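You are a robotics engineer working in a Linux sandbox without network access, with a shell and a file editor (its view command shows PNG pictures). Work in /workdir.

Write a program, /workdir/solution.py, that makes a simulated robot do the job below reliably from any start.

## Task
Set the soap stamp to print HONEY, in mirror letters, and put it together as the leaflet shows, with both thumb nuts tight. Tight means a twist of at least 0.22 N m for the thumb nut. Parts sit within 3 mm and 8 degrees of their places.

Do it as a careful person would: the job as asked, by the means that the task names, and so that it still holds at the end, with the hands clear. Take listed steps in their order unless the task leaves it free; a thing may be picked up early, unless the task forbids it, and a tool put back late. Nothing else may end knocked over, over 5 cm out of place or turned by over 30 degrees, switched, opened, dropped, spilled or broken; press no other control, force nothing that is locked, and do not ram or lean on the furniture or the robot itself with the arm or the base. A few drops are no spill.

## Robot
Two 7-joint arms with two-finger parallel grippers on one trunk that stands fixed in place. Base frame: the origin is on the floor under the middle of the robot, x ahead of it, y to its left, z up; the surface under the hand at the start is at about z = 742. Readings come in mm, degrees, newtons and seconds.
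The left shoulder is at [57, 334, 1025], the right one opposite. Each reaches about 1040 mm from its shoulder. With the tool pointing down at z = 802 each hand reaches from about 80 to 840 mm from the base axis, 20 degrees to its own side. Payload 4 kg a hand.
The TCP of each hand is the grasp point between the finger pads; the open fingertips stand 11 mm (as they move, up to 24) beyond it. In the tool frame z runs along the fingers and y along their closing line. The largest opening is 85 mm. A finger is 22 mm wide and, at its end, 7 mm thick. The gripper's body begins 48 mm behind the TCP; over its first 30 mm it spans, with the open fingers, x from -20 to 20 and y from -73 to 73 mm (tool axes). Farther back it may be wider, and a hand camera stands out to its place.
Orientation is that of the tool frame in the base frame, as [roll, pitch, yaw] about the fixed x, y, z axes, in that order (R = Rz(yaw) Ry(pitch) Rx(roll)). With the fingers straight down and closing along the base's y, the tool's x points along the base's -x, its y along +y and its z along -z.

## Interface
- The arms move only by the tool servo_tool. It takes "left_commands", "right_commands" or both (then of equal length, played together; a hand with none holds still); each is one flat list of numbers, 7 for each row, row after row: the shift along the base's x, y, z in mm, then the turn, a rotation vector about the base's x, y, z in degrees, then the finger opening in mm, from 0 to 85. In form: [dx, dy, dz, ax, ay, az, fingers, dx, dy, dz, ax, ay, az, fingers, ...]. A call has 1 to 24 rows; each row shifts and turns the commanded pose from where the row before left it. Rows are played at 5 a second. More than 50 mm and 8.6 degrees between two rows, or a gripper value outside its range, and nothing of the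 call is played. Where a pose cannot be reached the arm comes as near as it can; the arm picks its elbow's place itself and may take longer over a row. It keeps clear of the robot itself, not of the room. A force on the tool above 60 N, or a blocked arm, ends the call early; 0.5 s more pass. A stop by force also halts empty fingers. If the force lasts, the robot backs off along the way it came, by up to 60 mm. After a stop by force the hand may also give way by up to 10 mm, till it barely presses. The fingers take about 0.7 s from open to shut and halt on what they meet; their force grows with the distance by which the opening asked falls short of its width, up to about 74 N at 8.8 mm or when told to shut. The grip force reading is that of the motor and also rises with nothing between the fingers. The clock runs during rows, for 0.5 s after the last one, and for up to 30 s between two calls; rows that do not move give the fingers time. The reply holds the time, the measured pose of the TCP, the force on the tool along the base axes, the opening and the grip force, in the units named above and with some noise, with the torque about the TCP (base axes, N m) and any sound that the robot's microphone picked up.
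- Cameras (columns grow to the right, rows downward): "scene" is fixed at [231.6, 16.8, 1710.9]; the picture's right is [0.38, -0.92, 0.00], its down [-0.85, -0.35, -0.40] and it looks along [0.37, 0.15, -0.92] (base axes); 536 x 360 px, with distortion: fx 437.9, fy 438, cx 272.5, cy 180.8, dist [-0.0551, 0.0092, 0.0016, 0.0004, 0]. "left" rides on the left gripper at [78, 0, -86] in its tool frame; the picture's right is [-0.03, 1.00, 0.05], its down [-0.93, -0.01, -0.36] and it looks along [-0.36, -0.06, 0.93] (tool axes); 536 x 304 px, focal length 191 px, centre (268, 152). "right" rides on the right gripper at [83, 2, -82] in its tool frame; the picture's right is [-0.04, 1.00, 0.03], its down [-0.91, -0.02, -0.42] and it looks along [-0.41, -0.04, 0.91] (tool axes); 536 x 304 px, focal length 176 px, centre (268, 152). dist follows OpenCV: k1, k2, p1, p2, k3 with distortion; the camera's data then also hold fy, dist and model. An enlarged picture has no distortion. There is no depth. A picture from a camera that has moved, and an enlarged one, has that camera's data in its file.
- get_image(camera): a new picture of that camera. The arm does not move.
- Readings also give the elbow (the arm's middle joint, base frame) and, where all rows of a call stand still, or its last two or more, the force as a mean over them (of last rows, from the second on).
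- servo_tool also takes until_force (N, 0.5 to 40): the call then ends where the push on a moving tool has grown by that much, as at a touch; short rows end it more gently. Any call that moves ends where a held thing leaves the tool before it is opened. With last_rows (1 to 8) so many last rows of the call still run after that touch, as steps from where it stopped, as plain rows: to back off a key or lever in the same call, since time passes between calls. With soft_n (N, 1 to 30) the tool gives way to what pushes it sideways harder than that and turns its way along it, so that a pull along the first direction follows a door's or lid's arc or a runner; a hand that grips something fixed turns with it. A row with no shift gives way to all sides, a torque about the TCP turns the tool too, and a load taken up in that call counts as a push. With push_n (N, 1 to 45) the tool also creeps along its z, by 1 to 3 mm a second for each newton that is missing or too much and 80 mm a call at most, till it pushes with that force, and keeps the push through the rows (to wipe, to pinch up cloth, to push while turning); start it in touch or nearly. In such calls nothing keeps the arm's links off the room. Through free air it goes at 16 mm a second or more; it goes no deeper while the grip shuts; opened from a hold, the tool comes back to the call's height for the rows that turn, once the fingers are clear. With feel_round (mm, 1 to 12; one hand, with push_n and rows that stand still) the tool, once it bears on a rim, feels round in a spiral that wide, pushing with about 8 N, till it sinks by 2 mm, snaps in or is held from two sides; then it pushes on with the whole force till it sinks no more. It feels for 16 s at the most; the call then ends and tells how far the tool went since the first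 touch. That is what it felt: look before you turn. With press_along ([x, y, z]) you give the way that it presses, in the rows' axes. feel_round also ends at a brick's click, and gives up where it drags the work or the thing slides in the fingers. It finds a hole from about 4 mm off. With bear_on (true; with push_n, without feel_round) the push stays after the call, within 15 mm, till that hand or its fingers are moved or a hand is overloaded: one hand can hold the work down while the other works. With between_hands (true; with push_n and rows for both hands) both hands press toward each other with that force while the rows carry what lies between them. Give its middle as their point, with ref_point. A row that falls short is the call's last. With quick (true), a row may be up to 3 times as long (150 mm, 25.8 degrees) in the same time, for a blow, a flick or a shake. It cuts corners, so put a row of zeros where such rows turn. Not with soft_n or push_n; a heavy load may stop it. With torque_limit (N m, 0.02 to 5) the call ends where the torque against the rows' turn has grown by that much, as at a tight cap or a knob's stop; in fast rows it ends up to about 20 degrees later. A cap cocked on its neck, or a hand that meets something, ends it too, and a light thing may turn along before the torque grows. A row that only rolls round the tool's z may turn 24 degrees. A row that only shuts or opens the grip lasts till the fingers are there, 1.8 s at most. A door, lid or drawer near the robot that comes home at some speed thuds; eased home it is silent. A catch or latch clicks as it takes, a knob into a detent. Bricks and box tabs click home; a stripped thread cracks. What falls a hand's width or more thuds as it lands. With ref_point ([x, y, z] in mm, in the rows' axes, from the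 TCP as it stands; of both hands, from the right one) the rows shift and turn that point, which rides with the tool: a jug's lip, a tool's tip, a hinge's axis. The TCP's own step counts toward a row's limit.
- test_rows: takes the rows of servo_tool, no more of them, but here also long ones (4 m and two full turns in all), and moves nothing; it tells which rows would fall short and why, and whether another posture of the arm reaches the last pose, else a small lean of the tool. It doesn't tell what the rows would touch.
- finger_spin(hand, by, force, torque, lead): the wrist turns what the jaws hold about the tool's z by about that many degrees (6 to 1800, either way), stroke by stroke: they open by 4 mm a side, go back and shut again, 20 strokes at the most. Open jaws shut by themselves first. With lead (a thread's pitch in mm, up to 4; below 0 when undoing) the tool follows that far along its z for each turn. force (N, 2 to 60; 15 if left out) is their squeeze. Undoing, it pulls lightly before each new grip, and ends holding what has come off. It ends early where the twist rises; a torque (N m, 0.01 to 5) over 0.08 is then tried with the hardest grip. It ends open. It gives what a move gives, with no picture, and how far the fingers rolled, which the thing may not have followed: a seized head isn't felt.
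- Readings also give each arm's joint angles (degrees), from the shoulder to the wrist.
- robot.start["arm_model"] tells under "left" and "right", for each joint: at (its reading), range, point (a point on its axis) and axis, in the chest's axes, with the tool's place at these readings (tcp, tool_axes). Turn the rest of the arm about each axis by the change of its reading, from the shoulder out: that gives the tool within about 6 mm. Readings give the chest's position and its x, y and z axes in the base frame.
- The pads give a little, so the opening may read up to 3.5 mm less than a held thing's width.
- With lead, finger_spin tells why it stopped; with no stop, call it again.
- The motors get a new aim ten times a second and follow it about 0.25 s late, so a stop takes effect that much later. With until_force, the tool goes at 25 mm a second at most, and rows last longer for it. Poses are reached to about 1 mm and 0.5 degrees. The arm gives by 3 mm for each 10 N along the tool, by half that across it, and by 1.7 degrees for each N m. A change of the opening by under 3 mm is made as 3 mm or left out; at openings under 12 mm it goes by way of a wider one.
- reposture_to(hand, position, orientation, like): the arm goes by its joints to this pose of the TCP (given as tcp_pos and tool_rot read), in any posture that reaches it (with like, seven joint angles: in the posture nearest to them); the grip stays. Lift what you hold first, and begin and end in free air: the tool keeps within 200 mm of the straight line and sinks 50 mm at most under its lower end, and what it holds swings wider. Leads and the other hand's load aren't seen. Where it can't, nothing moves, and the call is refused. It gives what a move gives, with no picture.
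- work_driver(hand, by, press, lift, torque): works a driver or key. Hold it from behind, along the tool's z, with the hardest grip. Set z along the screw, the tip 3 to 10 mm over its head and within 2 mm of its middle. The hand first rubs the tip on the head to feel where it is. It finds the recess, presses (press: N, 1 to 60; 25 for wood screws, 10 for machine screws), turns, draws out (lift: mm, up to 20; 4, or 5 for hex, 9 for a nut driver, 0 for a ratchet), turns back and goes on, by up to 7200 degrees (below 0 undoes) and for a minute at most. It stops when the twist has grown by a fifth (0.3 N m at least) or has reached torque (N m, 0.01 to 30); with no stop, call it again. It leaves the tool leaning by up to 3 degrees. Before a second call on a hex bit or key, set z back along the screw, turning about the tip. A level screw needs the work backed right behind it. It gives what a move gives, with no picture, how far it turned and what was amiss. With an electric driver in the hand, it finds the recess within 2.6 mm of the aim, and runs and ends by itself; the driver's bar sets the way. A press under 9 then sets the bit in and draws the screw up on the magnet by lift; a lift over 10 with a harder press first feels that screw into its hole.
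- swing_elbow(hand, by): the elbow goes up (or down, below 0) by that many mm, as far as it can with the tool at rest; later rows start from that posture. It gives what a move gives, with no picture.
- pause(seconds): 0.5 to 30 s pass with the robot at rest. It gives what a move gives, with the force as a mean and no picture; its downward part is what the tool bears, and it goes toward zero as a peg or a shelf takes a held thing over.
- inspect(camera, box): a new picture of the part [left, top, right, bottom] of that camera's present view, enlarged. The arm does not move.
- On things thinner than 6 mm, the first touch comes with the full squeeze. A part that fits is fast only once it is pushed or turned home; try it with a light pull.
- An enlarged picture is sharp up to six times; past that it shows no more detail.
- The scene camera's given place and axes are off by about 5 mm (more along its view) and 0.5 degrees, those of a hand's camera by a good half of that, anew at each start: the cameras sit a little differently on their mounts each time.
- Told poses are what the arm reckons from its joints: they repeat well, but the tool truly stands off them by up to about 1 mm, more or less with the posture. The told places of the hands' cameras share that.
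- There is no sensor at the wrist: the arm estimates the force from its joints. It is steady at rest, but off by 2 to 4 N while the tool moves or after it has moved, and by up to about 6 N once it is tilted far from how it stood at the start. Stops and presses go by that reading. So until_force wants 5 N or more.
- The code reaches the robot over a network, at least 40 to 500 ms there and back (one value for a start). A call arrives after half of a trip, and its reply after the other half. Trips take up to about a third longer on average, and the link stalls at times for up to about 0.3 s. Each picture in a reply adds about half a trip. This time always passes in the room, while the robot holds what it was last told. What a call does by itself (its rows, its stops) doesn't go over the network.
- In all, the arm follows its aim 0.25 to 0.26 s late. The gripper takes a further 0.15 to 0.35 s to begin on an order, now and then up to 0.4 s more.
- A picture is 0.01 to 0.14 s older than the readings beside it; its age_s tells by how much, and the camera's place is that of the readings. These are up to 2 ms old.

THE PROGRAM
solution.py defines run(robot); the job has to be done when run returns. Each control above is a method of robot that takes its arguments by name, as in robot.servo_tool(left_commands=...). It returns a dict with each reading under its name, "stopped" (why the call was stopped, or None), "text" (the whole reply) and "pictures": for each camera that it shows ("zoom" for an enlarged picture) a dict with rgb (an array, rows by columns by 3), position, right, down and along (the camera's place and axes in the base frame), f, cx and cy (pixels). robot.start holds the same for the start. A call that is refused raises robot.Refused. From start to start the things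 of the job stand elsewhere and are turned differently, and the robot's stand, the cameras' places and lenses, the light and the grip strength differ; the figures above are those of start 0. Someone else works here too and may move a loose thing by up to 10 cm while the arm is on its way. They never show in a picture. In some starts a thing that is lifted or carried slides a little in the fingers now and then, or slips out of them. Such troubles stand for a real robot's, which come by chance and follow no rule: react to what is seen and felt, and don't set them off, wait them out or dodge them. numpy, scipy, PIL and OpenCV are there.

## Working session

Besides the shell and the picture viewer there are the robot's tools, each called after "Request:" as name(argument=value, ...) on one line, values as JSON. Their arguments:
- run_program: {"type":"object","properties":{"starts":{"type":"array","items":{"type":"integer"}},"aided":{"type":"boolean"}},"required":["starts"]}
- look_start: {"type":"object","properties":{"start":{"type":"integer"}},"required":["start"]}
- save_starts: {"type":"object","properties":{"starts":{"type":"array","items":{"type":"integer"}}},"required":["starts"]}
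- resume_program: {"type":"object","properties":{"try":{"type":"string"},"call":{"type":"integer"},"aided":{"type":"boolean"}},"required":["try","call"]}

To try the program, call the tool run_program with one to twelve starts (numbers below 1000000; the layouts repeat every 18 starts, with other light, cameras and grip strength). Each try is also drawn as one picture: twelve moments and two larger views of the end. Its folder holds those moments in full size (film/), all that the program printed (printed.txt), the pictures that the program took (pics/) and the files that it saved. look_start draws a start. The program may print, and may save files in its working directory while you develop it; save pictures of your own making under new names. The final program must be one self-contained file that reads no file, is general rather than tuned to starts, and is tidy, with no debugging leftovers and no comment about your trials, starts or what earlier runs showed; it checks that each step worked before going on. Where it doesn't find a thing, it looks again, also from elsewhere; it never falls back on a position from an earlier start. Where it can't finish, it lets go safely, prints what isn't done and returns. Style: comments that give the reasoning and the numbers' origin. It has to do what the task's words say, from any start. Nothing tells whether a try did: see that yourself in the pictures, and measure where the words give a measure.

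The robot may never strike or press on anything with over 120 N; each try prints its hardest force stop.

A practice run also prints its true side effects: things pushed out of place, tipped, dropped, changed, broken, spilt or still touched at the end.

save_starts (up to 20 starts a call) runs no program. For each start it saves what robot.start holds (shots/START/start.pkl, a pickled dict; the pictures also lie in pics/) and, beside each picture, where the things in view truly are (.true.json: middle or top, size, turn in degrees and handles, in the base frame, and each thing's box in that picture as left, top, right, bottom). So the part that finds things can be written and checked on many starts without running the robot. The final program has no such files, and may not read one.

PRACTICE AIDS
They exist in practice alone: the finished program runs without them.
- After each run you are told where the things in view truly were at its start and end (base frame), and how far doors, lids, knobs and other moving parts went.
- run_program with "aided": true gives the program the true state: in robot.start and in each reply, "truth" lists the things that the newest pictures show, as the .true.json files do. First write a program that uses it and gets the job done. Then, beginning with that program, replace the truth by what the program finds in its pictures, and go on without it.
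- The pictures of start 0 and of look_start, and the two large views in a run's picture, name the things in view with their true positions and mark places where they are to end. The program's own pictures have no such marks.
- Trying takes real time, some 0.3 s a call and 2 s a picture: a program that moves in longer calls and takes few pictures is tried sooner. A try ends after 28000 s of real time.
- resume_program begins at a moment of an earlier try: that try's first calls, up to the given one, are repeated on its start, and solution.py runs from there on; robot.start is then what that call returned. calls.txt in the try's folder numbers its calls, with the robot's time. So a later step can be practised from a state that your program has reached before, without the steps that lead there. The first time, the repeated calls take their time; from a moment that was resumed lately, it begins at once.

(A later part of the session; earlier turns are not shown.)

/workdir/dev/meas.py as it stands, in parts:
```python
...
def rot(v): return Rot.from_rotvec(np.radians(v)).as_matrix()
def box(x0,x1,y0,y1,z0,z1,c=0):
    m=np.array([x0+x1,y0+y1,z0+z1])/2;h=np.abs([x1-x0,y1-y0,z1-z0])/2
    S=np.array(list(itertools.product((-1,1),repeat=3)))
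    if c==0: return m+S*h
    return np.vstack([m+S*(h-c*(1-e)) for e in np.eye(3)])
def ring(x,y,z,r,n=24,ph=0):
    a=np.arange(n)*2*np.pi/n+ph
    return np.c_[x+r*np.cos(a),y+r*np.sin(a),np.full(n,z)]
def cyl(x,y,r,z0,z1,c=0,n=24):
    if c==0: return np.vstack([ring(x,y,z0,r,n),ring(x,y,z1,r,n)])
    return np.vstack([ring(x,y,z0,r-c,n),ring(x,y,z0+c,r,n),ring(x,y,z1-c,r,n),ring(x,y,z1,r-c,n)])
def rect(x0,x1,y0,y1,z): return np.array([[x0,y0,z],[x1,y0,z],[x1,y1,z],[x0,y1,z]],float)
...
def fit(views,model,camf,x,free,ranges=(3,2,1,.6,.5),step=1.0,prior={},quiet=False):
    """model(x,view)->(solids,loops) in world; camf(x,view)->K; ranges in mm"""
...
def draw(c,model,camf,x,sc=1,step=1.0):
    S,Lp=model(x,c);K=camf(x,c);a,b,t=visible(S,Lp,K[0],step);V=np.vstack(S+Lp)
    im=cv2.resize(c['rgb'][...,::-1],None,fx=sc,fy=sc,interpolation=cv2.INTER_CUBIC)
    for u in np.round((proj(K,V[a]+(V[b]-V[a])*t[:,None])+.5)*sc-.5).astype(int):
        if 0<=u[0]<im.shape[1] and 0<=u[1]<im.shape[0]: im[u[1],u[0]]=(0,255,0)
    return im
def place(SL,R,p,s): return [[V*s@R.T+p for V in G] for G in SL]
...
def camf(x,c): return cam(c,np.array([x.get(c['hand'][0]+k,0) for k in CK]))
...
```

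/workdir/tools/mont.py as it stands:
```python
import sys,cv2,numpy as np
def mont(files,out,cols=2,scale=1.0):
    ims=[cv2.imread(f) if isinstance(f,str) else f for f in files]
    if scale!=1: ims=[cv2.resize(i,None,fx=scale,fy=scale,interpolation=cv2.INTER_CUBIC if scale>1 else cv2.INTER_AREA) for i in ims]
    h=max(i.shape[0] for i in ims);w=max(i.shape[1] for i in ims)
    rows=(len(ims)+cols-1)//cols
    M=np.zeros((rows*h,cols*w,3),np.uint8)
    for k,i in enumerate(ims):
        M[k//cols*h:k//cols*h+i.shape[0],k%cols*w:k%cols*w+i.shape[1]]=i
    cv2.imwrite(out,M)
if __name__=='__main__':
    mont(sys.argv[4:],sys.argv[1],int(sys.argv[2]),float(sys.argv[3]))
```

Request:
run_program(starts=[18,19,2,3,4,5,6,7,8,9,10,11], aided=true)

```text
start 18: the program ran to its end; ended at 172 s after 147 calls; force stops 0; side effects: none; picture: runs/008_start18/film.png
truly, at the start (base frame, mm): stamp base middle [576.0, 135.0, 772.0], turned -91.0 degrees; brass letter h block middle [680.0, 387.0, 768.0], turned 153.0 degrees; brass letter o block middle [626.0, 330.0, 768.0], turned 80.0 degrees; brass letter n block middle [538.0, 326.0, 768.0], turned 80.0 degrees; brass letter e block middle [508.0, 254.0, 759.0], turned 68.0 degrees; brass letter y block middle [553.0, 254.0, 759.0], turned 101.0 degrees; window clamp middle [643.0, -143.0, 767.0], turned 70.0 degrees; black spacer middle [528.0, -71.0, 756.0], turned 174.0 degrees; red bar guide middle [584.0, -65.0, 760.0], turned -80.0 degrees; black spacer middle [635.0, 11.0, 748.0], turned -17.0 degrees; red bar guide middle [556.0, -158.0, 760.0], turned -14.0 degrees; thumb nut middle [572.0, 0.0, 750.0], turned 124.0 degrees; thumb nut middle [457.0, -153.0, 754.0], turned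 87.0 degrees; fittings board middle [578.0, -130.0, 752.0], turned -107.0 degrees; brass letter l block middle [545.0, 366.0, 768.0], turned 80.0 degrees; brass letter k block middle [552.0, 406.0, 768.0], turned -100.0 degrees
truly, at the end (base frame, mm): stamp base middle [576.0, 135.0, 772.0], turned -91.0 degrees; brass letter h block middle [680.0, 387.0, 768.0], turned 153.0 degrees; brass letter o block middle [626.0, 330.0, 768.0], turned 80.0 degrees; brass letter n block middle [538.0, 326.0, 768.0], turned 80.0 degrees; brass letter e block middle [508.0, 254.0, 759.0], turned 68.0 degrees; brass letter y block middle [553.0, 254.0, 759.0], turned 101.0 degrees; window clamp middle [643.0, -143.0, 767.0], turned 70.0 degrees; black spacer middle [528.0, -71.0, 756.0], turned 174.0 degrees; red bar guide middle [584.0, -65.0, 760.0], turned -80.0 degrees; black spacer middle [635.0, 11.0, 748.0], turned -17.0 degrees; red bar guide middle [556.0, -158.0, 760.0], turned -14.0 degrees; thumb nut middle [572.0, 0.0, 750.0], turned 124.0 degrees; thumb nut middle [457.0, -153.0, 754.0], turned 87.0 degrees; brass letter k block middle [552.0, 406.0, 768.0], turned -100.0 degrees; brass letter l block middle [545.0, 366.0, 768.0], turned 80.0 degrees; type board middle [593.0, 378.0, 750.0], turned -100.0 degrees

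start 19: the program ran to its end; ended at 211 s after 146 calls; force stops 0; side effects: none; picture: runs/008_start19/film.png
truly, at the start (base frame, mm): stamp base middle [670.0, 16.0, 781.0], turned 23.0 degrees; brass letter h block middle [555.0, 197.0, 761.0], turned 175.0 degrees; brass letter o block middle [767.0, 164.0, 756.0], turned 37.0 degrees; brass letter n block middle [640.0, 150.0, 767.0], turned 172.0 degrees; brass letter e block middle [777.0, 246.0, 756.0], turned 65.0 degrees; brass letter y block middle [799.0, 214.0, 760.0], turned 25.0 degrees; window clamp middle [698.0, -242.0, 775.0], turned 69.0 degrees; black spacer middle [662.0, -156.0, 764.0], turned 7.0 degrees; red bar guide middle [623.0, -186.0, 768.0], turned -58.0 degrees; black spacer middle [541.0, -243.0, 764.0], turned 130.0 degrees; red bar guide middle [619.0, -265.0, 768.0], turned -110.0 degrees; thumb nut middle [581.0, -126.0, 765.0], turned -15.0 degrees; thumb nut middle [610.0, -319.0, 765.0], turned 19.0 degrees; brass letter l block middle [618.0, 250.0, 776.0], turned 79.0 degrees; brass letter k block middle [628.0, 292.0, 776.0], turned -101.0 degrees; type board middle [670.0, 262.0, 757.0], turned -101.0 degrees
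truly, at the end (base frame, mm): stamp base middle [670.0, 16.0, 781.0], turned 23.0 degrees; brass letter h block middle [555.0, 197.0, 761.0], turned 175.0 degrees; brass letter o block middle [767.0, 164.0, 756.0], turned 37.0 degrees; brass letter n block middle [640.0, 150.0, 767.0], turned 172.0 degrees; brass letter e block middle [777.0, 246.0, 756.0], turned 65.0 degrees; brass letter y block middle [799.0, 214.0, 760.0], turned 25.0 degrees; window clamp middle [698.0, -242.0, 775.0], turned 69.0 degrees; black spacer middle [662.0, -156.0, 764.0], turned 7.0 degrees; red bar guide middle [623.0, -186.0, 768.0], turned -58.0 degrees; black spacer middle [541.0, -243.0, 764.0], turned 130.0 degrees; red bar guide middle [619.0, -265.0, 768.0], turned -110.0 degrees; thumb nut middle [581.0, -126.0, 765.0], turned -15.0 degrees; thumb nut middle [610.0, -319.0, 765.0], turned 19.0 degrees; brass letter k block middle [628.0, 292.0, 776.0], turned -101.0 degrees; brass letter l block middle [618.0, 250.0, 776.0], turned 79.0 degrees; type board middle [670.0, 262.0, 757.0], turned -101.0 degrees

start 2: the program ran to its end; ended at 138 s after 146 calls; force stops 0; side effects: none; picture: runs/008_start2/film.png
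truly, at the start (base frame, mm): stamp base middle [552.0, 1.0, 760.0], turned 17.0 degrees; brass letter h block middle [660.0, 156.0, 748.0], turned 178.0 degrees; brass letter o block middle [739.0, 260.0, 748.0], turned -67.0 degrees; brass letter n block middle [703.0, 146.0, 748.0], turned -134.0 degrees; brass letter e block middle [586.0, 323.0, 756.0], turned -103.0 degrees; brass letter y block middle [711.0, 217.0, 748.0], turned -111.0 degrees; window clamp middle [668.0, -221.0, 756.0], turned 102.0 degrees; black spacer middle [524.0, -179.0, 746.0], turned -57.0 degrees; red bar guide middle [583.0, -153.0, 749.0], turned 107.0 degrees; black spacer middle [520.0, -225.0, 746.0], turned 32.0 degrees; red bar guide middle [584.0, -277.0, 749.0], turned -133.0 degrees; thumb nut middle [508.0, -126.0, 747.0], turned 100.0 degrees; thumb nut middle [713.0, -207.0, 742.0], turned -137.0 degrees; brass letter l block middle [573.0, 249.0, 756.0], turned 80.0 degrees; brass letter k block middle [579.0, 286.0, 756.0], turned -100.0 degrees; type board middle [618.0, 260.0, 739.0], turned -100.0 degrees
truly, at the end (base frame, mm): stamp base middle [552.0, 1.0, 760.0], turned 17.0 degrees; brass letter h block middle [660.0, 156.0, 748.0], turned 178.0 degrees; brass letter o block middle [739.0, 260.0, 748.0], turned -67.0 degrees; brass letter n block middle [703.0, 146.0, 748.0], turned -134.0 degrees; brass letter e block middle [586.0, 323.0, 756.0], turned -103.0 degrees; brass letter y block middle [711.0, 217.0, 748.0], turned -111.0 degrees; window clamp middle [668.0, -221.0, 756.0], turned 102.0 degrees; black spacer middle [524.0, -179.0, 746.0], turned -57.0 degrees; red bar guide middle [583.0, -153.0, 749.0], turned 107.0 degrees; black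 spacer middle [520.0, -225.0, 746.0], turned 32.0 degrees; red bar guide middle [584.0, -277.0, 749.0], turned -133.0 degrees; thumb nut middle [508.0, -126.0, 747.0], turned 100.0 degrees; thumb nut middle [713.0, -207.0, 742.0], turned -137.0 degrees; brass letter k block middle [579.0, 286.0, 756.0], turned -100.0 degrees; brass letter l block middle [573.0, 249.0, 756.0], turned 80.0 degrees; type board middle [618.0, 260.0, 739.0], turned -100.0 degrees

start 3: the program ran to its end; ended at 150 s after 146 calls; force stops 0; side effects: none; picture: runs/008_start3/film.png
truly, at the start (base frame, mm): stamp base middle [664.0, -10.0, 767.0], turned -1.0 degrees; brass letter h block middle [768.0, 142.0, 755.0], turned 2.0 degrees; brass letter o block middle [545.0, 268.0, 746.0], turned 25.0 degrees; brass letter n block middle [648.0, 111.0, 749.0], turned -155.0 degrees; brass letter e block middle [614.0, 276.0, 763.0], turned 92.0 degrees; brass letter y block middle [752.0, 228.0, 755.0], turned 64.0 degrees; window clamp middle [733.0, -247.0, 763.0], turned 96.0 degrees; black spacer middle [575.0, -228.0, 753.0], turned 77.0 degrees; red bar guide middle [654.0, -183.0, 756.0], turned -81.0 degrees; black spacer middle [591.0, -293.0, 753.0], turned 7.0 degrees; red bar guide middle [650.0, -283.0, 756.0], turned -94.0 degrees; thumb nut middle [605.0, -175.0, 754.0], turned -130.0 degrees; thumb nut middle [557.0, -335.0, 754.0], turned 128.0 degrees; fittings board middle [659.0, -254.0, 749.0], turned -94.0 degrees; brass letter l block middle [616.0, 202.0, 763.0], turned 92.0 degrees; brass letter k block middle [615.0, 239.0, 763.0], turned -88.0 degrees
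truly, at the end (base frame, mm): stamp base middle [664.0, -10.0, 767.0], turned -1.0 degrees; brass letter h block middle [768.0, 142.0, 755.0], turned 2.0 degrees; brass letter o block middle [545.0, 268.0, 746.0], turned 25.0 degrees; brass letter n block middle [648.0, 111.0, 749.0], turned -155.0 degrees; brass letter e block middle [614.0, 276.0, 763.0], turned 92.0 degrees; brass letter y block middle [752.0, 228.0, 755.0], turned 64.0 degrees; window clamp middle [733.0, -247.0, 763.0], turned 96.0 degrees; black spacer middle [575.0, -228.0, 753.0], turned 77.0 degrees; red bar guide middle [654.0, -183.0, 756.0], turned -81.0 degrees; black spacer middle [591.0, -293.0, 753.0], turned 7.0 degrees; red bar guide middle [650.0, -283.0, 756.0], turned -94.0 degrees; thumb nut middle [605.0, -175.0, 754.0], turned -130.0 degrees; thumb nut middle [557.0, -335.0, 754.0], turned 128.0 degrees; brass letter k block middle [615.0, 239.0, 763.0], turned -88.0 degrees; brass letter l block middle [616.0, 202.0, 763.0], turned 92.0 degrees; fittings board middle [659.0, -254.0, 749.0], turned -94.0 degrees

start 4: the program ran to its end; ended at 144 s after 147 calls; force stops 0; side effects: none; picture: runs/008_start4/film.png
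truly, at the start (base frame, mm): stamp base middle [575.0, 112.0, 775.0], turned 146.0 degrees; brass letter h block middle [763.0, 365.0, 763.0], turned -7.0 degrees; brass letter o block middle [731.0, 230.0, 763.0], turned 61.0 degrees; brass letter n block middle [618.0, 238.0, 763.0], turned -113.0 degrees; brass letter e block middle [684.0, 242.0, 763.0], turned -62.0 degrees; brass letter y block middle [744.0, 315.0, 763.0], turned -56.0 degrees; window clamp middle [652.0, -172.0, 772.0], turned 76.0 degrees; black spacer middle [504.0, -121.0, 761.0], turned 94.0 degrees; red bar guide middle [585.0, -98.0, 764.0], turned -135.0 degrees; black spacer middle [618.0, -15.0, 753.0], turned -44.0 degrees; red bar guide middle [569.0, -186.0, 764.0], turned 140.0 degrees; thumb nut middle [520.0, -65.0, 762.0], turned -119.0 degrees; thumb nut middle [552.0, -238.0, 762.0], turned -82.0 degrees; fittings board middle [600.0, -149.0, 757.0], turned -97.0 degrees; brass letter l block middle [592.0, 400.0, 771.0], turned 27.0 degrees; brass letter k block middle [626.0, 418.0, 771.0], turned -153.0 degrees
truly, at the end (base frame, mm): stamp base middle [575.0, 112.0, 775.0], turned 146.0 degrees; brass letter h block middle [763.0, 365.0, 763.0], turned -7.0 degrees; brass letter o block middle [731.0, 230.0, 763.0], turned 61.0 degrees; brass letter n block middle [618.0, 238.0, 763.0], turned -113.0 degrees; brass letter e block middle [684.0, 242.0, 763.0], turned -62.0 degrees; brass letter y block middle [744.0, 315.0, 763.0], turned -56.0 degrees; window clamp middle [652.0, -172.0, 772.0], turned 76.0 degrees; black spacer middle [504.0, -121.0, 761.0], turned 94.0 degrees; red bar guide middle [585.0, -98.0, 764.0], turned -135.0 degrees; black spacer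 middle [618.0, -15.0, 753.0], turned -44.0 degrees; red bar guide middle [569.0, -186.0, 764.0], turned 140.0 degrees; thumb nut middle [520.0, -65.0, 762.0], turned -119.0 degrees; thumb nut middle [552.0, -238.0, 762.0], turned -82.0 degrees; brass letter l block middle [592.0, 400.0, 771.0], turned 27.0 degrees; brass letter k block middle [626.0, 418.0, 771.0], turned -153.0 degrees; type board middle [629.0, 371.0, 754.0], turned -153.0 degrees

start 5: the program ran to its end; ended at 121 s after 148 calls; force stops 0; side effects: none; picture: runs/008_start5/film.png
truly, at the start (base frame, mm): stamp base middle [650.0, 107.0, 770.0], turned -151.0 degrees; brass letter h block middle [752.0, 211.0, 758.0], turned -94.0 degrees; brass letter o block middle [722.0, 360.0, 758.0], turned 137.0 degrees; brass letter n block middle [630.0, 209.0, 758.0], turned 95.0 degrees; brass letter e block middle [573.0, 355.0, 766.0], turned 103.0 degrees; brass letter y block middle [748.0, 305.0, 758.0], turned -16.0 degrees; window clamp middle [757.0, -185.0, 765.0], turned 96.0 degrees; black spacer middle [622.0, -156.0, 755.0], turned -62.0 degrees; red bar guide middle [695.0, -164.0, 759.0], turned -73.0 degrees; black spacer middle [786.0, -28.0, 748.0], turned -113.0 degrees; red bar guide middle [689.0, -241.0, 759.0], turned 38.0 degrees; thumb nut middle [653.0, -43.0, 749.0], turned -93.0 degrees; thumb nut middle [616.0, -228.0, 757.0], turned 95.0 degrees; fittings board middle [696.0, -191.0, 751.0], turned -92.0 degrees; brass letter l block middle [590.0, 281.0, 766.0], turned 103.0 degrees; brass letter k block middle [581.0, 318.0, 766.0], turned -77.0 degrees
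truly, at the end (base frame, mm): stamp base middle [650.0, 107.0, 770.0], turned -151.0 degrees; brass letter h block middle [752.0, 211.0, 758.0], turned -94.0 degrees; brass letter o block middle [722.0, 360.0, 758.0], turned 137.0 degrees; brass letter n block middle [630.0, 209.0, 758.0], turned 95.0 degrees; brass letter e block middle [573.0, 355.0, 766.0], turned 103.0 degrees; brass letter y block middle [748.0, 305.0, 758.0], turned -16.0 degrees; window clamp middle [757.0, -185.0, 765.0], turned 96.0 degrees; black spacer middle [622.0, -156.0, 755.0], turned -62.0 degrees; red bar guide middle [695.0, -164.0, 759.0], turned -73.0 degrees; black spacer middle [786.0, -28.0, 748.0], turned -113.0 degrees; red bar guide middle [689.0, -241.0, 759.0], turned 38.0 degrees; thumb nut middle [653.0, -43.0, 749.0], turned -93.0 degrees; thumb nut middle [616.0, -228.0, 757.0], turned 95.0 degrees; brass letter k block middle [581.0, 318.0, 766.0], turned -77.0 degrees; brass letter l block middle [590.0, 281.0, 766.0], turned 103.0 degrees; type board middle [628.0, 309.0, 749.0], turned -77.0 degrees

start 6: the program ran to its end; ended at 147 s after 152 calls; force stops 0; side effects: none; picture: runs/008_start6/film.png
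truly, at the start (base frame, mm): stamp base middle [624.0, 67.0, 773.0], turned 129.0 degrees; brass letter h block middle [762.0, 269.0, 760.0], turned 15.0 degrees; brass letter o block middle [732.0, 184.0, 760.0], turned -149.0 degrees; brass letter n block middle [769.0, 188.0, 760.0], turned 175.0 degrees; brass letter e block middle [571.0, 193.0, 760.0], turned 60.0 degrees; brass letter y block middle [683.0, 296.0, 768.0], turned -77.0 degrees; window clamp middle [707.0, -213.0, 770.0], turned 87.0 degrees; black spacer middle [640.0, -96.0, 758.0], turned 74.0 degrees; red bar guide middle [636.0, -158.0, 761.0], turned -10.0 degrees; black spacer middle [545.0, -188.0, 758.0], turned 3.0 degrees; red bar guide middle [627.0, -217.0, 761.0], turned 127.0 degrees; thumb nut middle [591.0, -89.0, 759.0], turned -146.0 degrees; thumb nut middle [541.0, -128.0, 759.0], turned 139.0 degrees; brass letter l block middle [607.0, 259.0, 768.0], turned 103.0 degrees; brass letter k block middle [598.0, 297.0, 768.0], turned -77.0 degrees; type board middle [645.0, 288.0, 751.0], turned -77.0 degrees
truly, at the end (base frame, mm): stamp base middle [624.0, 67.0, 773.0], turned 129.0 degrees; brass letter h block middle [762.0, 269.0, 760.0], turned 15.0 degrees; brass letter o block middle [732.0, 184.0, 760.0], turned -149.0 degrees; brass letter n block middle [769.0, 188.0, 760.0], turned 175.0 degrees; brass letter e block middle [571.0, 193.0, 760.0], turned 60.0 degrees; brass letter y block middle [683.0, 296.0, 768.0], turned -77.0 degrees; window clamp middle [707.0, -213.0, 770.0], turned 87.0 degrees; black spacer middle [640.0, -96.0, 758.0], turned 74.0 degrees; red bar guide middle [636.0, -158.0, 761.0], turned -10.0 degrees; black spacer middle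 [545.0, -188.0, 758.0], turned 3.0 degrees; red bar guide middle [627.0, -217.0, 761.0], turned 127.0 degrees; thumb nut middle [591.0, -89.0, 759.0], turned -146.0 degrees; thumb nut middle [541.0, -128.0, 759.0], turned 139.0 degrees; brass letter k block middle [598.0, 297.0, 768.0], turned -77.0 degrees; brass letter l block middle [607.0, 259.0, 768.0], turned 103.0 degrees; type board middle [645.0, 288.0, 751.0], turned -77.0 degrees

start 7: the program ran to its end; ended at 127 s after 148 calls; force stops 0; side effects: none; picture: runs/008_start7/film.png
truly, at the start (base frame, mm): stamp base middle [584.0, 107.0, 775.0], turned 12.0 degrees; brass letter h block middle [638.0, 292.0, 770.0], turned 78.0 degrees; brass letter o block middle [695.0, 208.0, 751.0], turned 175.0 degrees; brass letter n block middle [565.0, 199.0, 762.0], turned -179.0 degrees; brass letter e block middle [737.0, 322.0, 751.0], turned 123.0 degrees; brass letter y block middle [646.0, 333.0, 770.0], turned -102.0 degrees; window clamp middle [693.0, -165.0, 768.0], turned 92.0 degrees; black spacer middle [541.0, -157.0, 758.0], turned 4.0 degrees; red bar guide middle [614.0, -128.0, 761.0], turned 32.0 degrees; black spacer middle [568.0, -204.0, 758.0], turned 51.0 degrees; red bar guide middle [621.0, -248.0, 761.0], turned -108.0 degrees; thumb nut middle [545.0, -98.0, 759.0], turned -18.0 degrees; thumb nut middle [456.0, -260.0, 752.0], turned -55.0 degrees; brass letter l block middle [547.0, 290.0, 770.0], turned 78.0 degrees; brass letter k block middle [556.0, 330.0, 770.0], turned -102.0 degrees; fittings board middle [633.0, -179.0, 753.0], turned -77.0 degrees
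truly, at the end (base frame, mm): stamp base middle [584.0, 107.0, 775.0], turned 12.0 degrees; brass letter h block middle [638.0, 292.0, 770.0], turned 78.0 degrees; brass letter o block middle [695.0, 208.0, 751.0], turned 175.0 degrees; brass letter n block middle [565.0, 199.0, 762.0], turned -179.0 degrees; brass letter e block middle [737.0, 322.0, 751.0], turned 123.0 degrees; brass letter y block middle [646.0, 333.0, 770.0], turned -102.0 degrees; window clamp middle [693.0, -165.0, 768.0], turned 92.0 degrees; black spacer middle [541.0, -157.0, 758.0], turned 4.0 degrees; red bar guide middle [614.0, -128.0, 761.0], turned 32.0 degrees; black spacer middle [568.0, -204.0, 758.0], turned 51.0 degrees; red bar guide middle [621.0, -248.0, 761.0], turned -108.0 degrees; thumb nut middle [545.0, -98.0, 759.0], turned -18.0 degrees; thumb nut middle [456.0, -260.0, 752.0], turned -55.0 degrees; brass letter k block middle [556.0, 330.0, 770.0], turned -102.0 degrees; brass letter l block middle [547.0, 290.0, 770.0], turned 78.0 degrees; type board middle [597.0, 300.0, 752.0], turned -102.0 degrees

start 8: the program ran to its end; ended at 105 s after 149 calls; force stops 0; side effects: none; picture: runs/008_start8/film.png
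truly, at the start (base frame, mm): stamp base middle [618.0, 147.0, 768.0], turned -31.0 degrees; brass letter h block middle [690.0, 396.0, 764.0], turned 89.0 degrees; brass letter o block middle [760.0, 400.0, 756.0], turned -160.0 degrees; brass letter n block middle [752.0, 331.0, 746.0], turned -6.0 degrees; brass letter e block middle [575.0, 370.0, 764.0], turned 2.0 degrees; brass letter y block middle [769.0, 350.0, 756.0], turned -126.0 degrees; window clamp middle [699.0, -121.0, 766.0], turned 97.0 degrees; black spacer middle [554.0, -114.0, 754.0], turned 51.0 degrees; red bar guide middle [620.0, -79.0, 758.0], turned 40.0 degrees; black spacer middle [712.0, 9.0, 746.0], turned -106.0 degrees; red bar guide middle [636.0, -166.0, 758.0], turned 89.0 degrees; thumb nut middle [598.0, 4.0, 747.0], turned 53.0 degrees; thumb nut middle [573.0, -266.0, 756.0], turned 66.0 degrees; fittings board middle [651.0, -142.0, 750.0], turned -74.0 degrees
truly, at the end (base frame, mm): stamp base middle [618.0, 147.0, 768.0], turned -31.0 degrees; brass letter h block middle [690.0, 396.0, 764.0], turned 89.0 degrees; brass letter o block middle [760.0, 400.0, 756.0], turned -160.0 degrees; brass letter n block middle [752.0, 331.0, 746.0], turned -6.0 degrees; brass letter e block middle [575.0, 370.0, 764.0], turned 2.0 degrees; brass letter y block middle [769.0, 350.0, 756.0], turned -126.0 degrees; window clamp middle [699.0, -121.0, 766.0], turned 97.0 degrees; black spacer middle [554.0, -114.0, 754.0], turned 51.0 degrees; red bar guide middle [620.0, -79.0, 758.0], turned 40.0 degrees; black spacer middle [712.0, 9.0, 746.0], turned -106.0 degrees; red bar guide middle [636.0, -166.0, 758.0], turned 89.0 degrees; thumb nut middle [598.0, 4.0, 747.0],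 turned 53.0 degrees; thumb nut middle [573.0, -266.0, 756.0], turned 66.0 degrees; brass letter k block middle [609.0, 379.0, 764.0], turned -91.0 degrees; brass letter l block middle [609.0, 341.0, 764.0], turned 89.0 degrees; type board middle [651.0, 359.0, 747.0], turned -91.0 degrees

start 9: the program ran to its end; ended at 119 s after 145 calls; force stops 0; side effects: none; picture: runs/008_start9/film.png
truly, at the start (base frame, mm): stamp base middle [579.0, 57.0, 774.0], turned -174.0 degrees; brass letter h block middle [465.0, 402.0, 750.0], turned -144.0 degrees; brass letter o block middle [610.0, 221.0, 761.0], turned 126.0 degrees; brass letter n block middle [527.0, 232.0, 761.0], turned 60.0 degrees; brass letter e block middle [730.0, 371.0, 750.0], turned 11.0 degrees; brass letter y block middle [524.0, 258.0, 755.0], turned 98.0 degrees; window clamp middle [675.0, -97.0, 767.0], turned 88.0 degrees; black spacer middle [500.0, -124.0, 757.0], turned -147.0 degrees; red bar guide middle [576.0, -88.0, 761.0], turned -169.0 degrees; black spacer middle [586.0, -44.0, 757.0], turned 57.0 degrees; red bar guide middle [581.0, -172.0, 761.0], turned -18.0 degrees; thumb nut middle [501.0, -73.0, 758.0], turned 123.0 degrees; thumb nut middle [522.0, -236.0, 758.0], turned -97.0 degrees; brass letter l block middle [571.0, 305.0, 769.0], turned 101.0 degrees; brass letter k block middle [563.0, 346.0, 769.0], turned -79.0 degrees; fittings board middle [602.0, -129.0, 752.0], turned -77.0 degrees
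truly, at the end (base frame, mm): stamp base middle [579.0, 57.0, 774.0], turned -174.0 degrees; brass letter h block middle [465.0, 402.0, 750.0], turned -144.0 degrees; brass letter o block middle [610.0, 221.0, 761.0], turned 126.0 degrees; brass letter n block middle [527.0, 232.0, 761.0], turned 60.0 degrees; brass letter e block middle [730.0, 371.0, 750.0], turned 11.0 degrees; brass letter y block middle [524.0, 258.0, 755.0], turned 98.0 degrees; window clamp middle [675.0, -97.0, 767.0], turned 88.0 degrees; black spacer middle [500.0, -124.0, 757.0], turned -147.0 degrees; red bar guide middle [576.0, -88.0, 761.0], turned -169.0 degrees; black spacer middle [586.0, -44.0, 757.0], turned 57.0 degrees; red bar guide middle [581.0, -172.0, 761.0], turned -18.0 degrees; thumb nut middle [501.0, -73.0, 758.0], turned 123.0 degrees; thumb nut middle [522.0, -236.0, 758.0], turned -97.0 degrees; brass letter k block middle [563.0, 346.0, 769.0], turned -79.0 degrees; brass letter l block middle [571.0, 305.0, 769.0], turned 101.0 degrees; type board middle [614.0, 335.0, 751.0], turned -79.0 degrees

start 10: the program ran to its end; ended at 116 s after 145 calls; force stops 0; side effects: none; picture: runs/008_start10/film.png
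truly, at the start (base frame, mm): stamp base middle [670.0, 94.0, 772.0], turned 2.0 degrees; brass letter h block middle [752.0, 234.0, 760.0], turned -50.0 degrees; brass letter o block middle [758.0, 273.0, 760.0], turned -35.0 degrees; brass letter n block middle [766.0, 334.0, 749.0], turned -1.0 degrees; brass letter e block middle [766.0, 174.0, 760.0], turned 108.0 degrees; brass letter y block middle [526.0, 317.0, 753.0], turned 72.0 degrees; window clamp middle [684.0, -171.0, 767.0], turned 89.0 degrees; black spacer middle [525.0, -192.0, 756.0], turned -66.0 degrees; red bar guide middle [593.0, -190.0, 760.0], turned -179.0 degrees; black spacer middle [542.0, -259.0, 756.0], turned 178.0 degrees; red bar guide middle [621.0, -256.0, 760.0], turned -96.0 degrees; thumb nut middle [536.0, -129.0, 758.0], turned -4.0 degrees; thumb nut middle [568.0, -297.0, 758.0], turned -127.0 degrees; brass letter l block middle [606.0, 262.0, 768.0], turned 87.0 degrees; brass letter k block middle [608.0, 302.0, 768.0], turned -93.0 degrees; type board middle [652.0, 279.0, 750.0], turned -93.0 degrees
truly, at the end (base frame, mm): stamp base middle [670.0, 94.0, 772.0], turned 2.0 degrees; brass letter h block middle [752.0, 234.0, 760.0], turned -50.0 degrees; brass letter o block middle [758.0, 273.0, 760.0], turned -35.0 degrees; brass letter n block middle [766.0, 334.0, 749.0], turned -1.0 degrees; brass letter e block middle [766.0, 174.0, 760.0], turned 108.0 degrees; brass letter y block middle [526.0, 317.0, 753.0], turned 72.0 degrees; window clamp middle [684.0, -171.0, 767.0], turned 89.0 degrees; black spacer middle [525.0, -192.0, 756.0], turned -66.0 degrees; red bar guide middle [593.0, -190.0, 760.0], turned -179.0 degrees; black spacer middle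 [542.0, -259.0, 756.0], turned 178.0 degrees; red bar guide middle [621.0, -256.0, 760.0], turned -96.0 degrees; thumb nut middle [536.0, -129.0, 758.0], turned -4.0 degrees; thumb nut middle [568.0, -297.0, 758.0], turned -127.0 degrees; brass letter k block middle [608.0, 302.0, 768.0], turned -93.0 degrees; brass letter l block middle [606.0, 262.0, 768.0], turned 87.0 degrees; type board middle [652.0, 279.0, 750.0], turned -93.0 degrees

start 11: the program ran to its end; ended at 145 s after 146 calls; force stops 0; side effects: none; picture: runs/008_start11/film.png
truly, at the start (base frame, mm): stamp base middle [590.0, 105.0, 772.0], turned 49.0 degrees; brass letter h block middle [676.0, 219.0, 761.0], turned -145.0 degrees; brass letter o block middle [717.0, 233.0, 761.0], turned 95.0 degrees; brass letter n block middle [559.0, 382.0, 768.0], turned 82.0 degrees; brass letter e block middle [542.0, 272.0, 768.0], turned 82.0 degrees; brass letter y block middle [544.0, 219.0, 761.0], turned 108.0 degrees; window clamp middle [644.0, -159.0, 770.0], turned 86.0 degrees; black spacer middle [521.0, -207.0, 758.0], turned -141.0 degrees; red bar guide middle [524.0, -116.0, 762.0], turned -156.0 degrees; black spacer middle [588.0, -46.0, 758.0], turned 82.0 degrees; red bar guide middle [571.0, -199.0, 762.0], turned 159.0 degrees; thumb nut middle [520.0, -67.0, 760.0], turned 57.0 degrees; thumb nut middle [528.0, -256.0, 753.0], turned 133.0 degrees; brass letter l block middle [548.0, 309.0, 768.0], turned 82.0 degrees; brass letter k block middle [553.0, 345.0, 768.0], turned -98.0 degrees; type board middle [592.0, 321.0, 752.0], turned -98.0 degrees
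truly, at the end (base frame, mm): stamp base middle [590.0, 105.0, 772.0], turned 49.0 degrees; brass letter h block middle [676.0, 219.0, 761.0], turned -145.0 degrees; brass letter o block middle [717.0, 233.0, 761.0], turned 95.0 degrees; brass letter n block middle [559.0, 382.0, 768.0], turned 82.0 degrees; brass letter e block middle [542.0, 272.0, 768.0], turned 82.0 degrees; brass letter y block middle [544.0, 219.0, 761.0], turned 108.0 degrees; window clamp middle [644.0, -159.0, 770.0], turned 86.0 degrees; black spacer middle [521.0, -207.0, 758.0], turned -141.0 degrees; red bar guide middle [524.0, -116.0, 762.0], turned -156.0 degrees; black spacer middle [588.0, -46.0, 758.0], turned 82.0 degrees; red bar guide middle [571.0, -199.0, 762.0], turned 159.0 degrees; thumb nut middle [520.0, -67.0, 760.0], turned 57.0 degrees; thumb nut middle [528.0, -256.0, 753.0], turned 133.0 degrees; brass letter k block middle [553.0, 345.0, 768.0], turned -98.0 degrees; brass letter l block middle [548.0, 309.0, 768.0], turned 82.0 degrees; type board middle [592.0, 321.0, 752.0], turned -98.0 degrees
```

```bash
cd /workdir
python3 - <<'E'
import sys,pickle,cv2,glob,numpy as np
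sys.path.insert(0,'tools');from mont import mont
sift=cv2.SIFT_create();ims=[]
def get(d):
    c=[c for c in pickle.load(open(d+'/log.pkl','rb')) if c['tag']=='leaflet'][0]
    return cv2.imdecode(c['rgb'],1)[::-1,::-1].copy()
ref=cv2.imread('runs/002_start0/pics/001_zoom.png')
src=np.float32([[136,-12],[455,147],[345,353],[82,200]]);dst=np.float32([[0,0],[900,0],[900,640],[0,640]])
ref=cv2.warpPerspective(ref,cv2.getPerspectiveTransform(src,dst),(900,640))
k0,d0=sift.detectAndCompute(ref,None)
for d in sorted(glob.glob('runs/00[78]_*')):
    im=get(d);k,de=sift.detectAndCompute(im,None)
    m=[a for a,b in cv2.BFMatcher().knnMatch(de,d0,k=2) if a.distance<.8*b.distance]
    H,inl=cv2.findHomography(np.float32([k[a.queryIdx].pt for a in m]),np.float32([k0[a.trainIdx].pt for a in m]),cv2.RANSAC,4)
    ims.append(cv2.warpPerspective(im,H,(900,640)))
mont(ims[:12],'pics/a.png',4,.45)
E
```

```text
(no output)
```

View /workdir/pics/a.png

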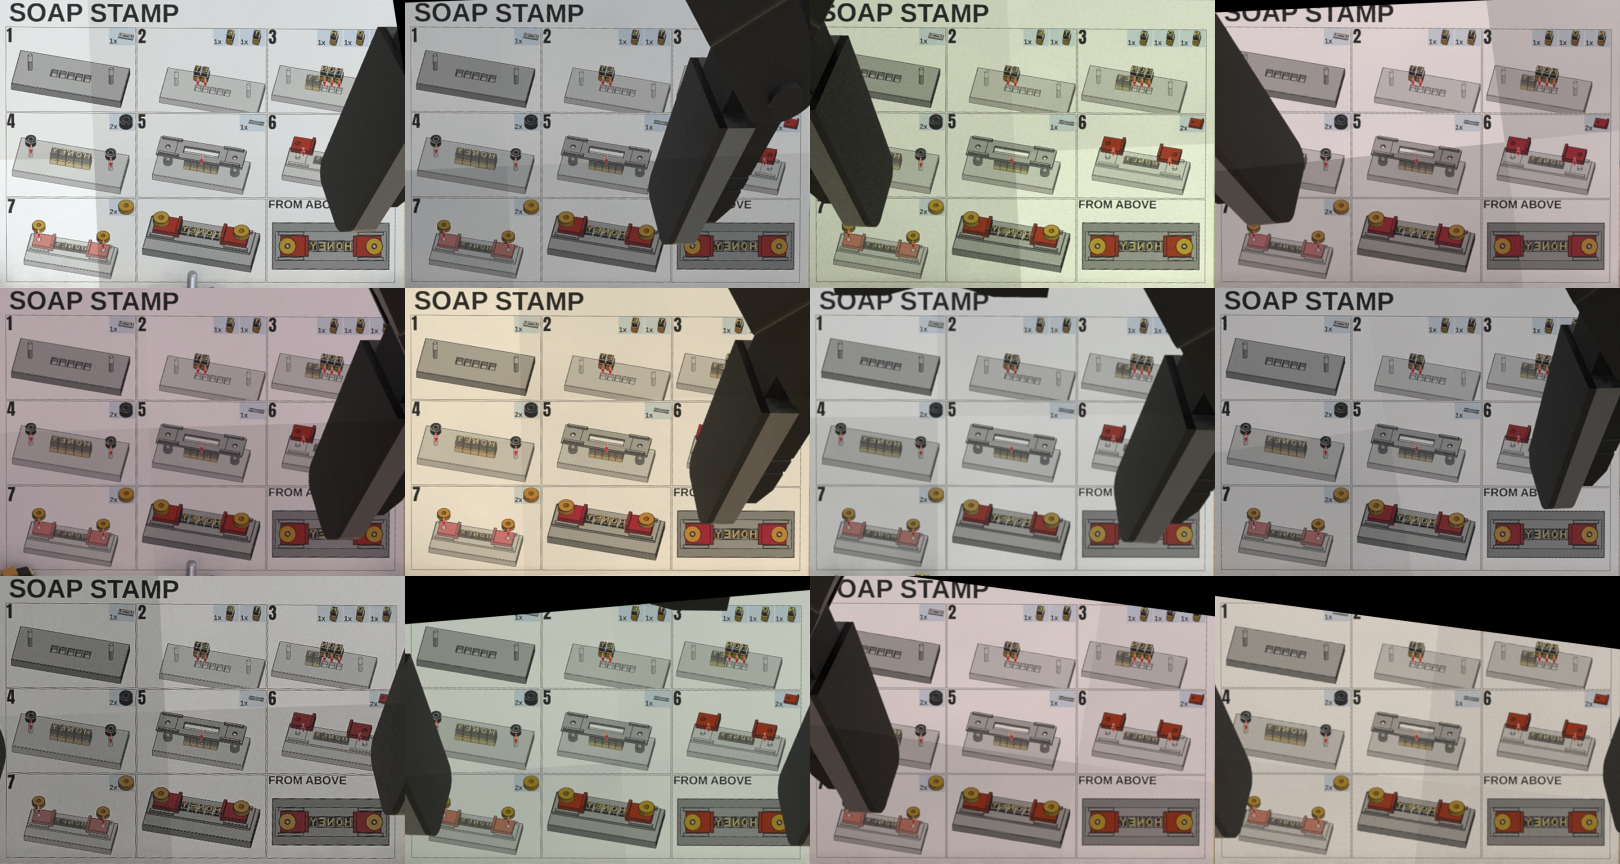

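```bash
cd /workdir/dev && cat > m4.py <<'E'
from meas import *
L=pickle.load(open('../runs/003_start0/log.pkl','rb'))
Z=[c for c in L if c['f']>250]
for i,c in enumerate(Z): c['i']=i
x0={'ltx': -0.342, 'lty': -1.145, 'ltz': -5.305, 'lrx': -0.005, 'lry': -0.207, 'lrz': -0.055, 'rtx': -1.695, 'rty': 2.703, 'rtz': -8.106, 'rrx': -0.1, 'rry': 0.128, 'rrz': 0.127,'s':1.015}
def camg(x,c):
    K=camf(x,c);return (K[0]+[x.get('d%d%s'%(c['i'],k),0) for k in 'xyz'],)+K[1:]
def P(x,SL): return place(SL,rot([0,0,x['yaw']]),np.array([x['x'],x['y'],x['z']]),x['s'])
def block(x,c): return P(x,([box(-x['px'],x['px'],-x['py'],x['py'],0,x['z1']+2,x['pc']),box(-x['bx'],x['bx'],-x['by'],x['by'],x['z1'],x['z2'],x['bc']),box(-x['hx'],x['hx'],-x['hy'],x['hy'],x['z2']-x['hc'],x['z3'],x['hc'])],[]))
def spacer(x,c): return P(x,([cyl(0,0,x['r'],0,x['h'],x['c'],32)],[ring(0,0,x['h']-x['hc'],x['hr']),ring(0,0,x['h'],x['hr']+x['hc'])]))
def nut(x,c): return P(x,([cyl(0,0,x['r'],0,x['h'],x['c'],12)],[ring(0,0,x['h']-.5,x['hr'])]))
def guide(x,c): return P(x,([box(-x['a'],x['b'],-x['w'],x['w'],0,x['h'],x['c']),box(-x['a'],-x['a']+x['t'],-x['w'],x['w'],x['h'],x['h2'],x['c'])],[ring(0,0,x['h']-1,x['hr']),ring(0,0,x['h'],x['hr']+1)]))
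def clamp(x,c): return P(x,([box(-x['a'],x['a'],-x['w'],x['w'],0,x['h'],.5)]+[box(i*x['r0'],i*x['r1'],j*x['ry0'],j*x['ry1'],x['h'],x['h2'],1) for i in (-1,1) for j in (-1,1)],[ring(k*x['sx'],0,x['h']-1,x['hr']) for k in (-1,1)]+[rect(-x['wx'],x['wx'],-x['wy'],x['wy'],x['h']-1)]))
ims=[]
for m,idx,p,d in [(block,(0,1,2),(508,254,742.3,68),dict(px=5,py=7,z1=8,pc=.5,bx=7,by=11,z2=21,bc=1,hx=6.3,hy=8,hc=.8,z3=33)),
  (spacer,(17,18),(528,-71,750,0),dict(r=10,h=13,c=.8,hc=1,hr=4.4)),(nut,(19,20),(572,0,742.3,124),dict(r=15,h=16,c=1,hr=4.3)),
  (guide,(14,15,16),(568,-161,750,-14),dict(a=36,b=12,w=18,h=10,c=1,t=6,h2=20,hr=4.4)),
  (clamp,(11,12,13),(643,-143,762,70),dict(a=95,w=25,h=6,r0=46,r1=90,ry0=18.5,ry1=24.5,h2=11,sx=74,hr=4.4,wx=37.5,wy=8.4))]:
    x=dict(x0,**d,**dict(zip(('x','y','z','yaw'),p)));V=[Z[i] for i in idx]
    off={'d%d%s'%(i,k):(0,.15) for i in idx for k in 'xyz'};x.update({k:0 for k in off})
    x=fit(V,m,camg,x,['x','y','z','yaw']+list(off),(3,2,1),.5,off,quiet=True)
    x=fit(V,m,camg,x,['x','y','z','yaw']+list(off)+list(d),(1,.6,.4,.3),.5,off,quiet=True)
    print(m.__name__,{k:round(float(x[k]),2) for k in ['x','y','z','yaw']+list(d)},np.array([x[k] for k in off]))
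    ims+=[draw(c,m,camg,x,1,.7) for c in V]
mont(ims[:12],'../pics/a.png',3)
E
python3 m4.py
```

```text
block {'x': 507.51, 'y': 254.08, 'z': 742.2, 'yaw': 68.18, 'px': 5.13, 'py': 7.06, 'z1': 7.94, 'pc': 0.62, 'bx': 6.96, 'by': 11.03, 'z2': 19.89, 'bc': 0.14, 'hx': 6.47, 'hy': 8.03, 'hc': 0.18, 'z3': 32.32} [ 0.01  0.03 13.49  0.46 -0.18 -0.94 -0.05 -0.01  0.  ]
spacer {'x': 528.33, 'y': -71.04, 'z': 749.54, 'yaw': -0.48, 'r': 10.01, 'h': 13.25, 'c': 0.7, 'hc': 1.04, 'hr': 4.44} [ 0.01  0.03 -0.03 -0.01 -0.03  0.03]
nut {'x': 572.66, 'y': -0.06, 'z': 741.44, 'yaw': 123.93, 'r': 14.91, 'h': 16.15, 'c': 0.84, 'hr': 4.3} [-0.    0.24  2.68  0.   -0.01 -0.  ]
guide {'x': 567.88, 'y': -161.46, 'z': 750.28, 'yaw': -14.03, 'a': 36.6, 'b': 11.4, 'w': 18.01, 'h': 10.63, 'c': 0.11, 't': 6.17, 'h2': 17.22, 'hr': 3.98} [-0.28 -0.06 -0.95  0.15  0.47 -0.01 -0.   -0.01  0.02]
clamp {'x': 642.53, 'y': -142.97, 'z': 762.05, 'yaw': 69.81, 'a': 95.54, 'w': 25.17, 'h': 5.38, 'r0': 45.82, 'r1': 89.97, 'ry0': 18.15, 'ry1': 24.62, 'h2': 10.86, 'sx': 74.0, 'hr': 4.4, 'wx': 37.5, 'wy': 8.4} [-0.79  0.    0.84 -0.16 -0.   -0.17  0.01  0.34  0.01]
```

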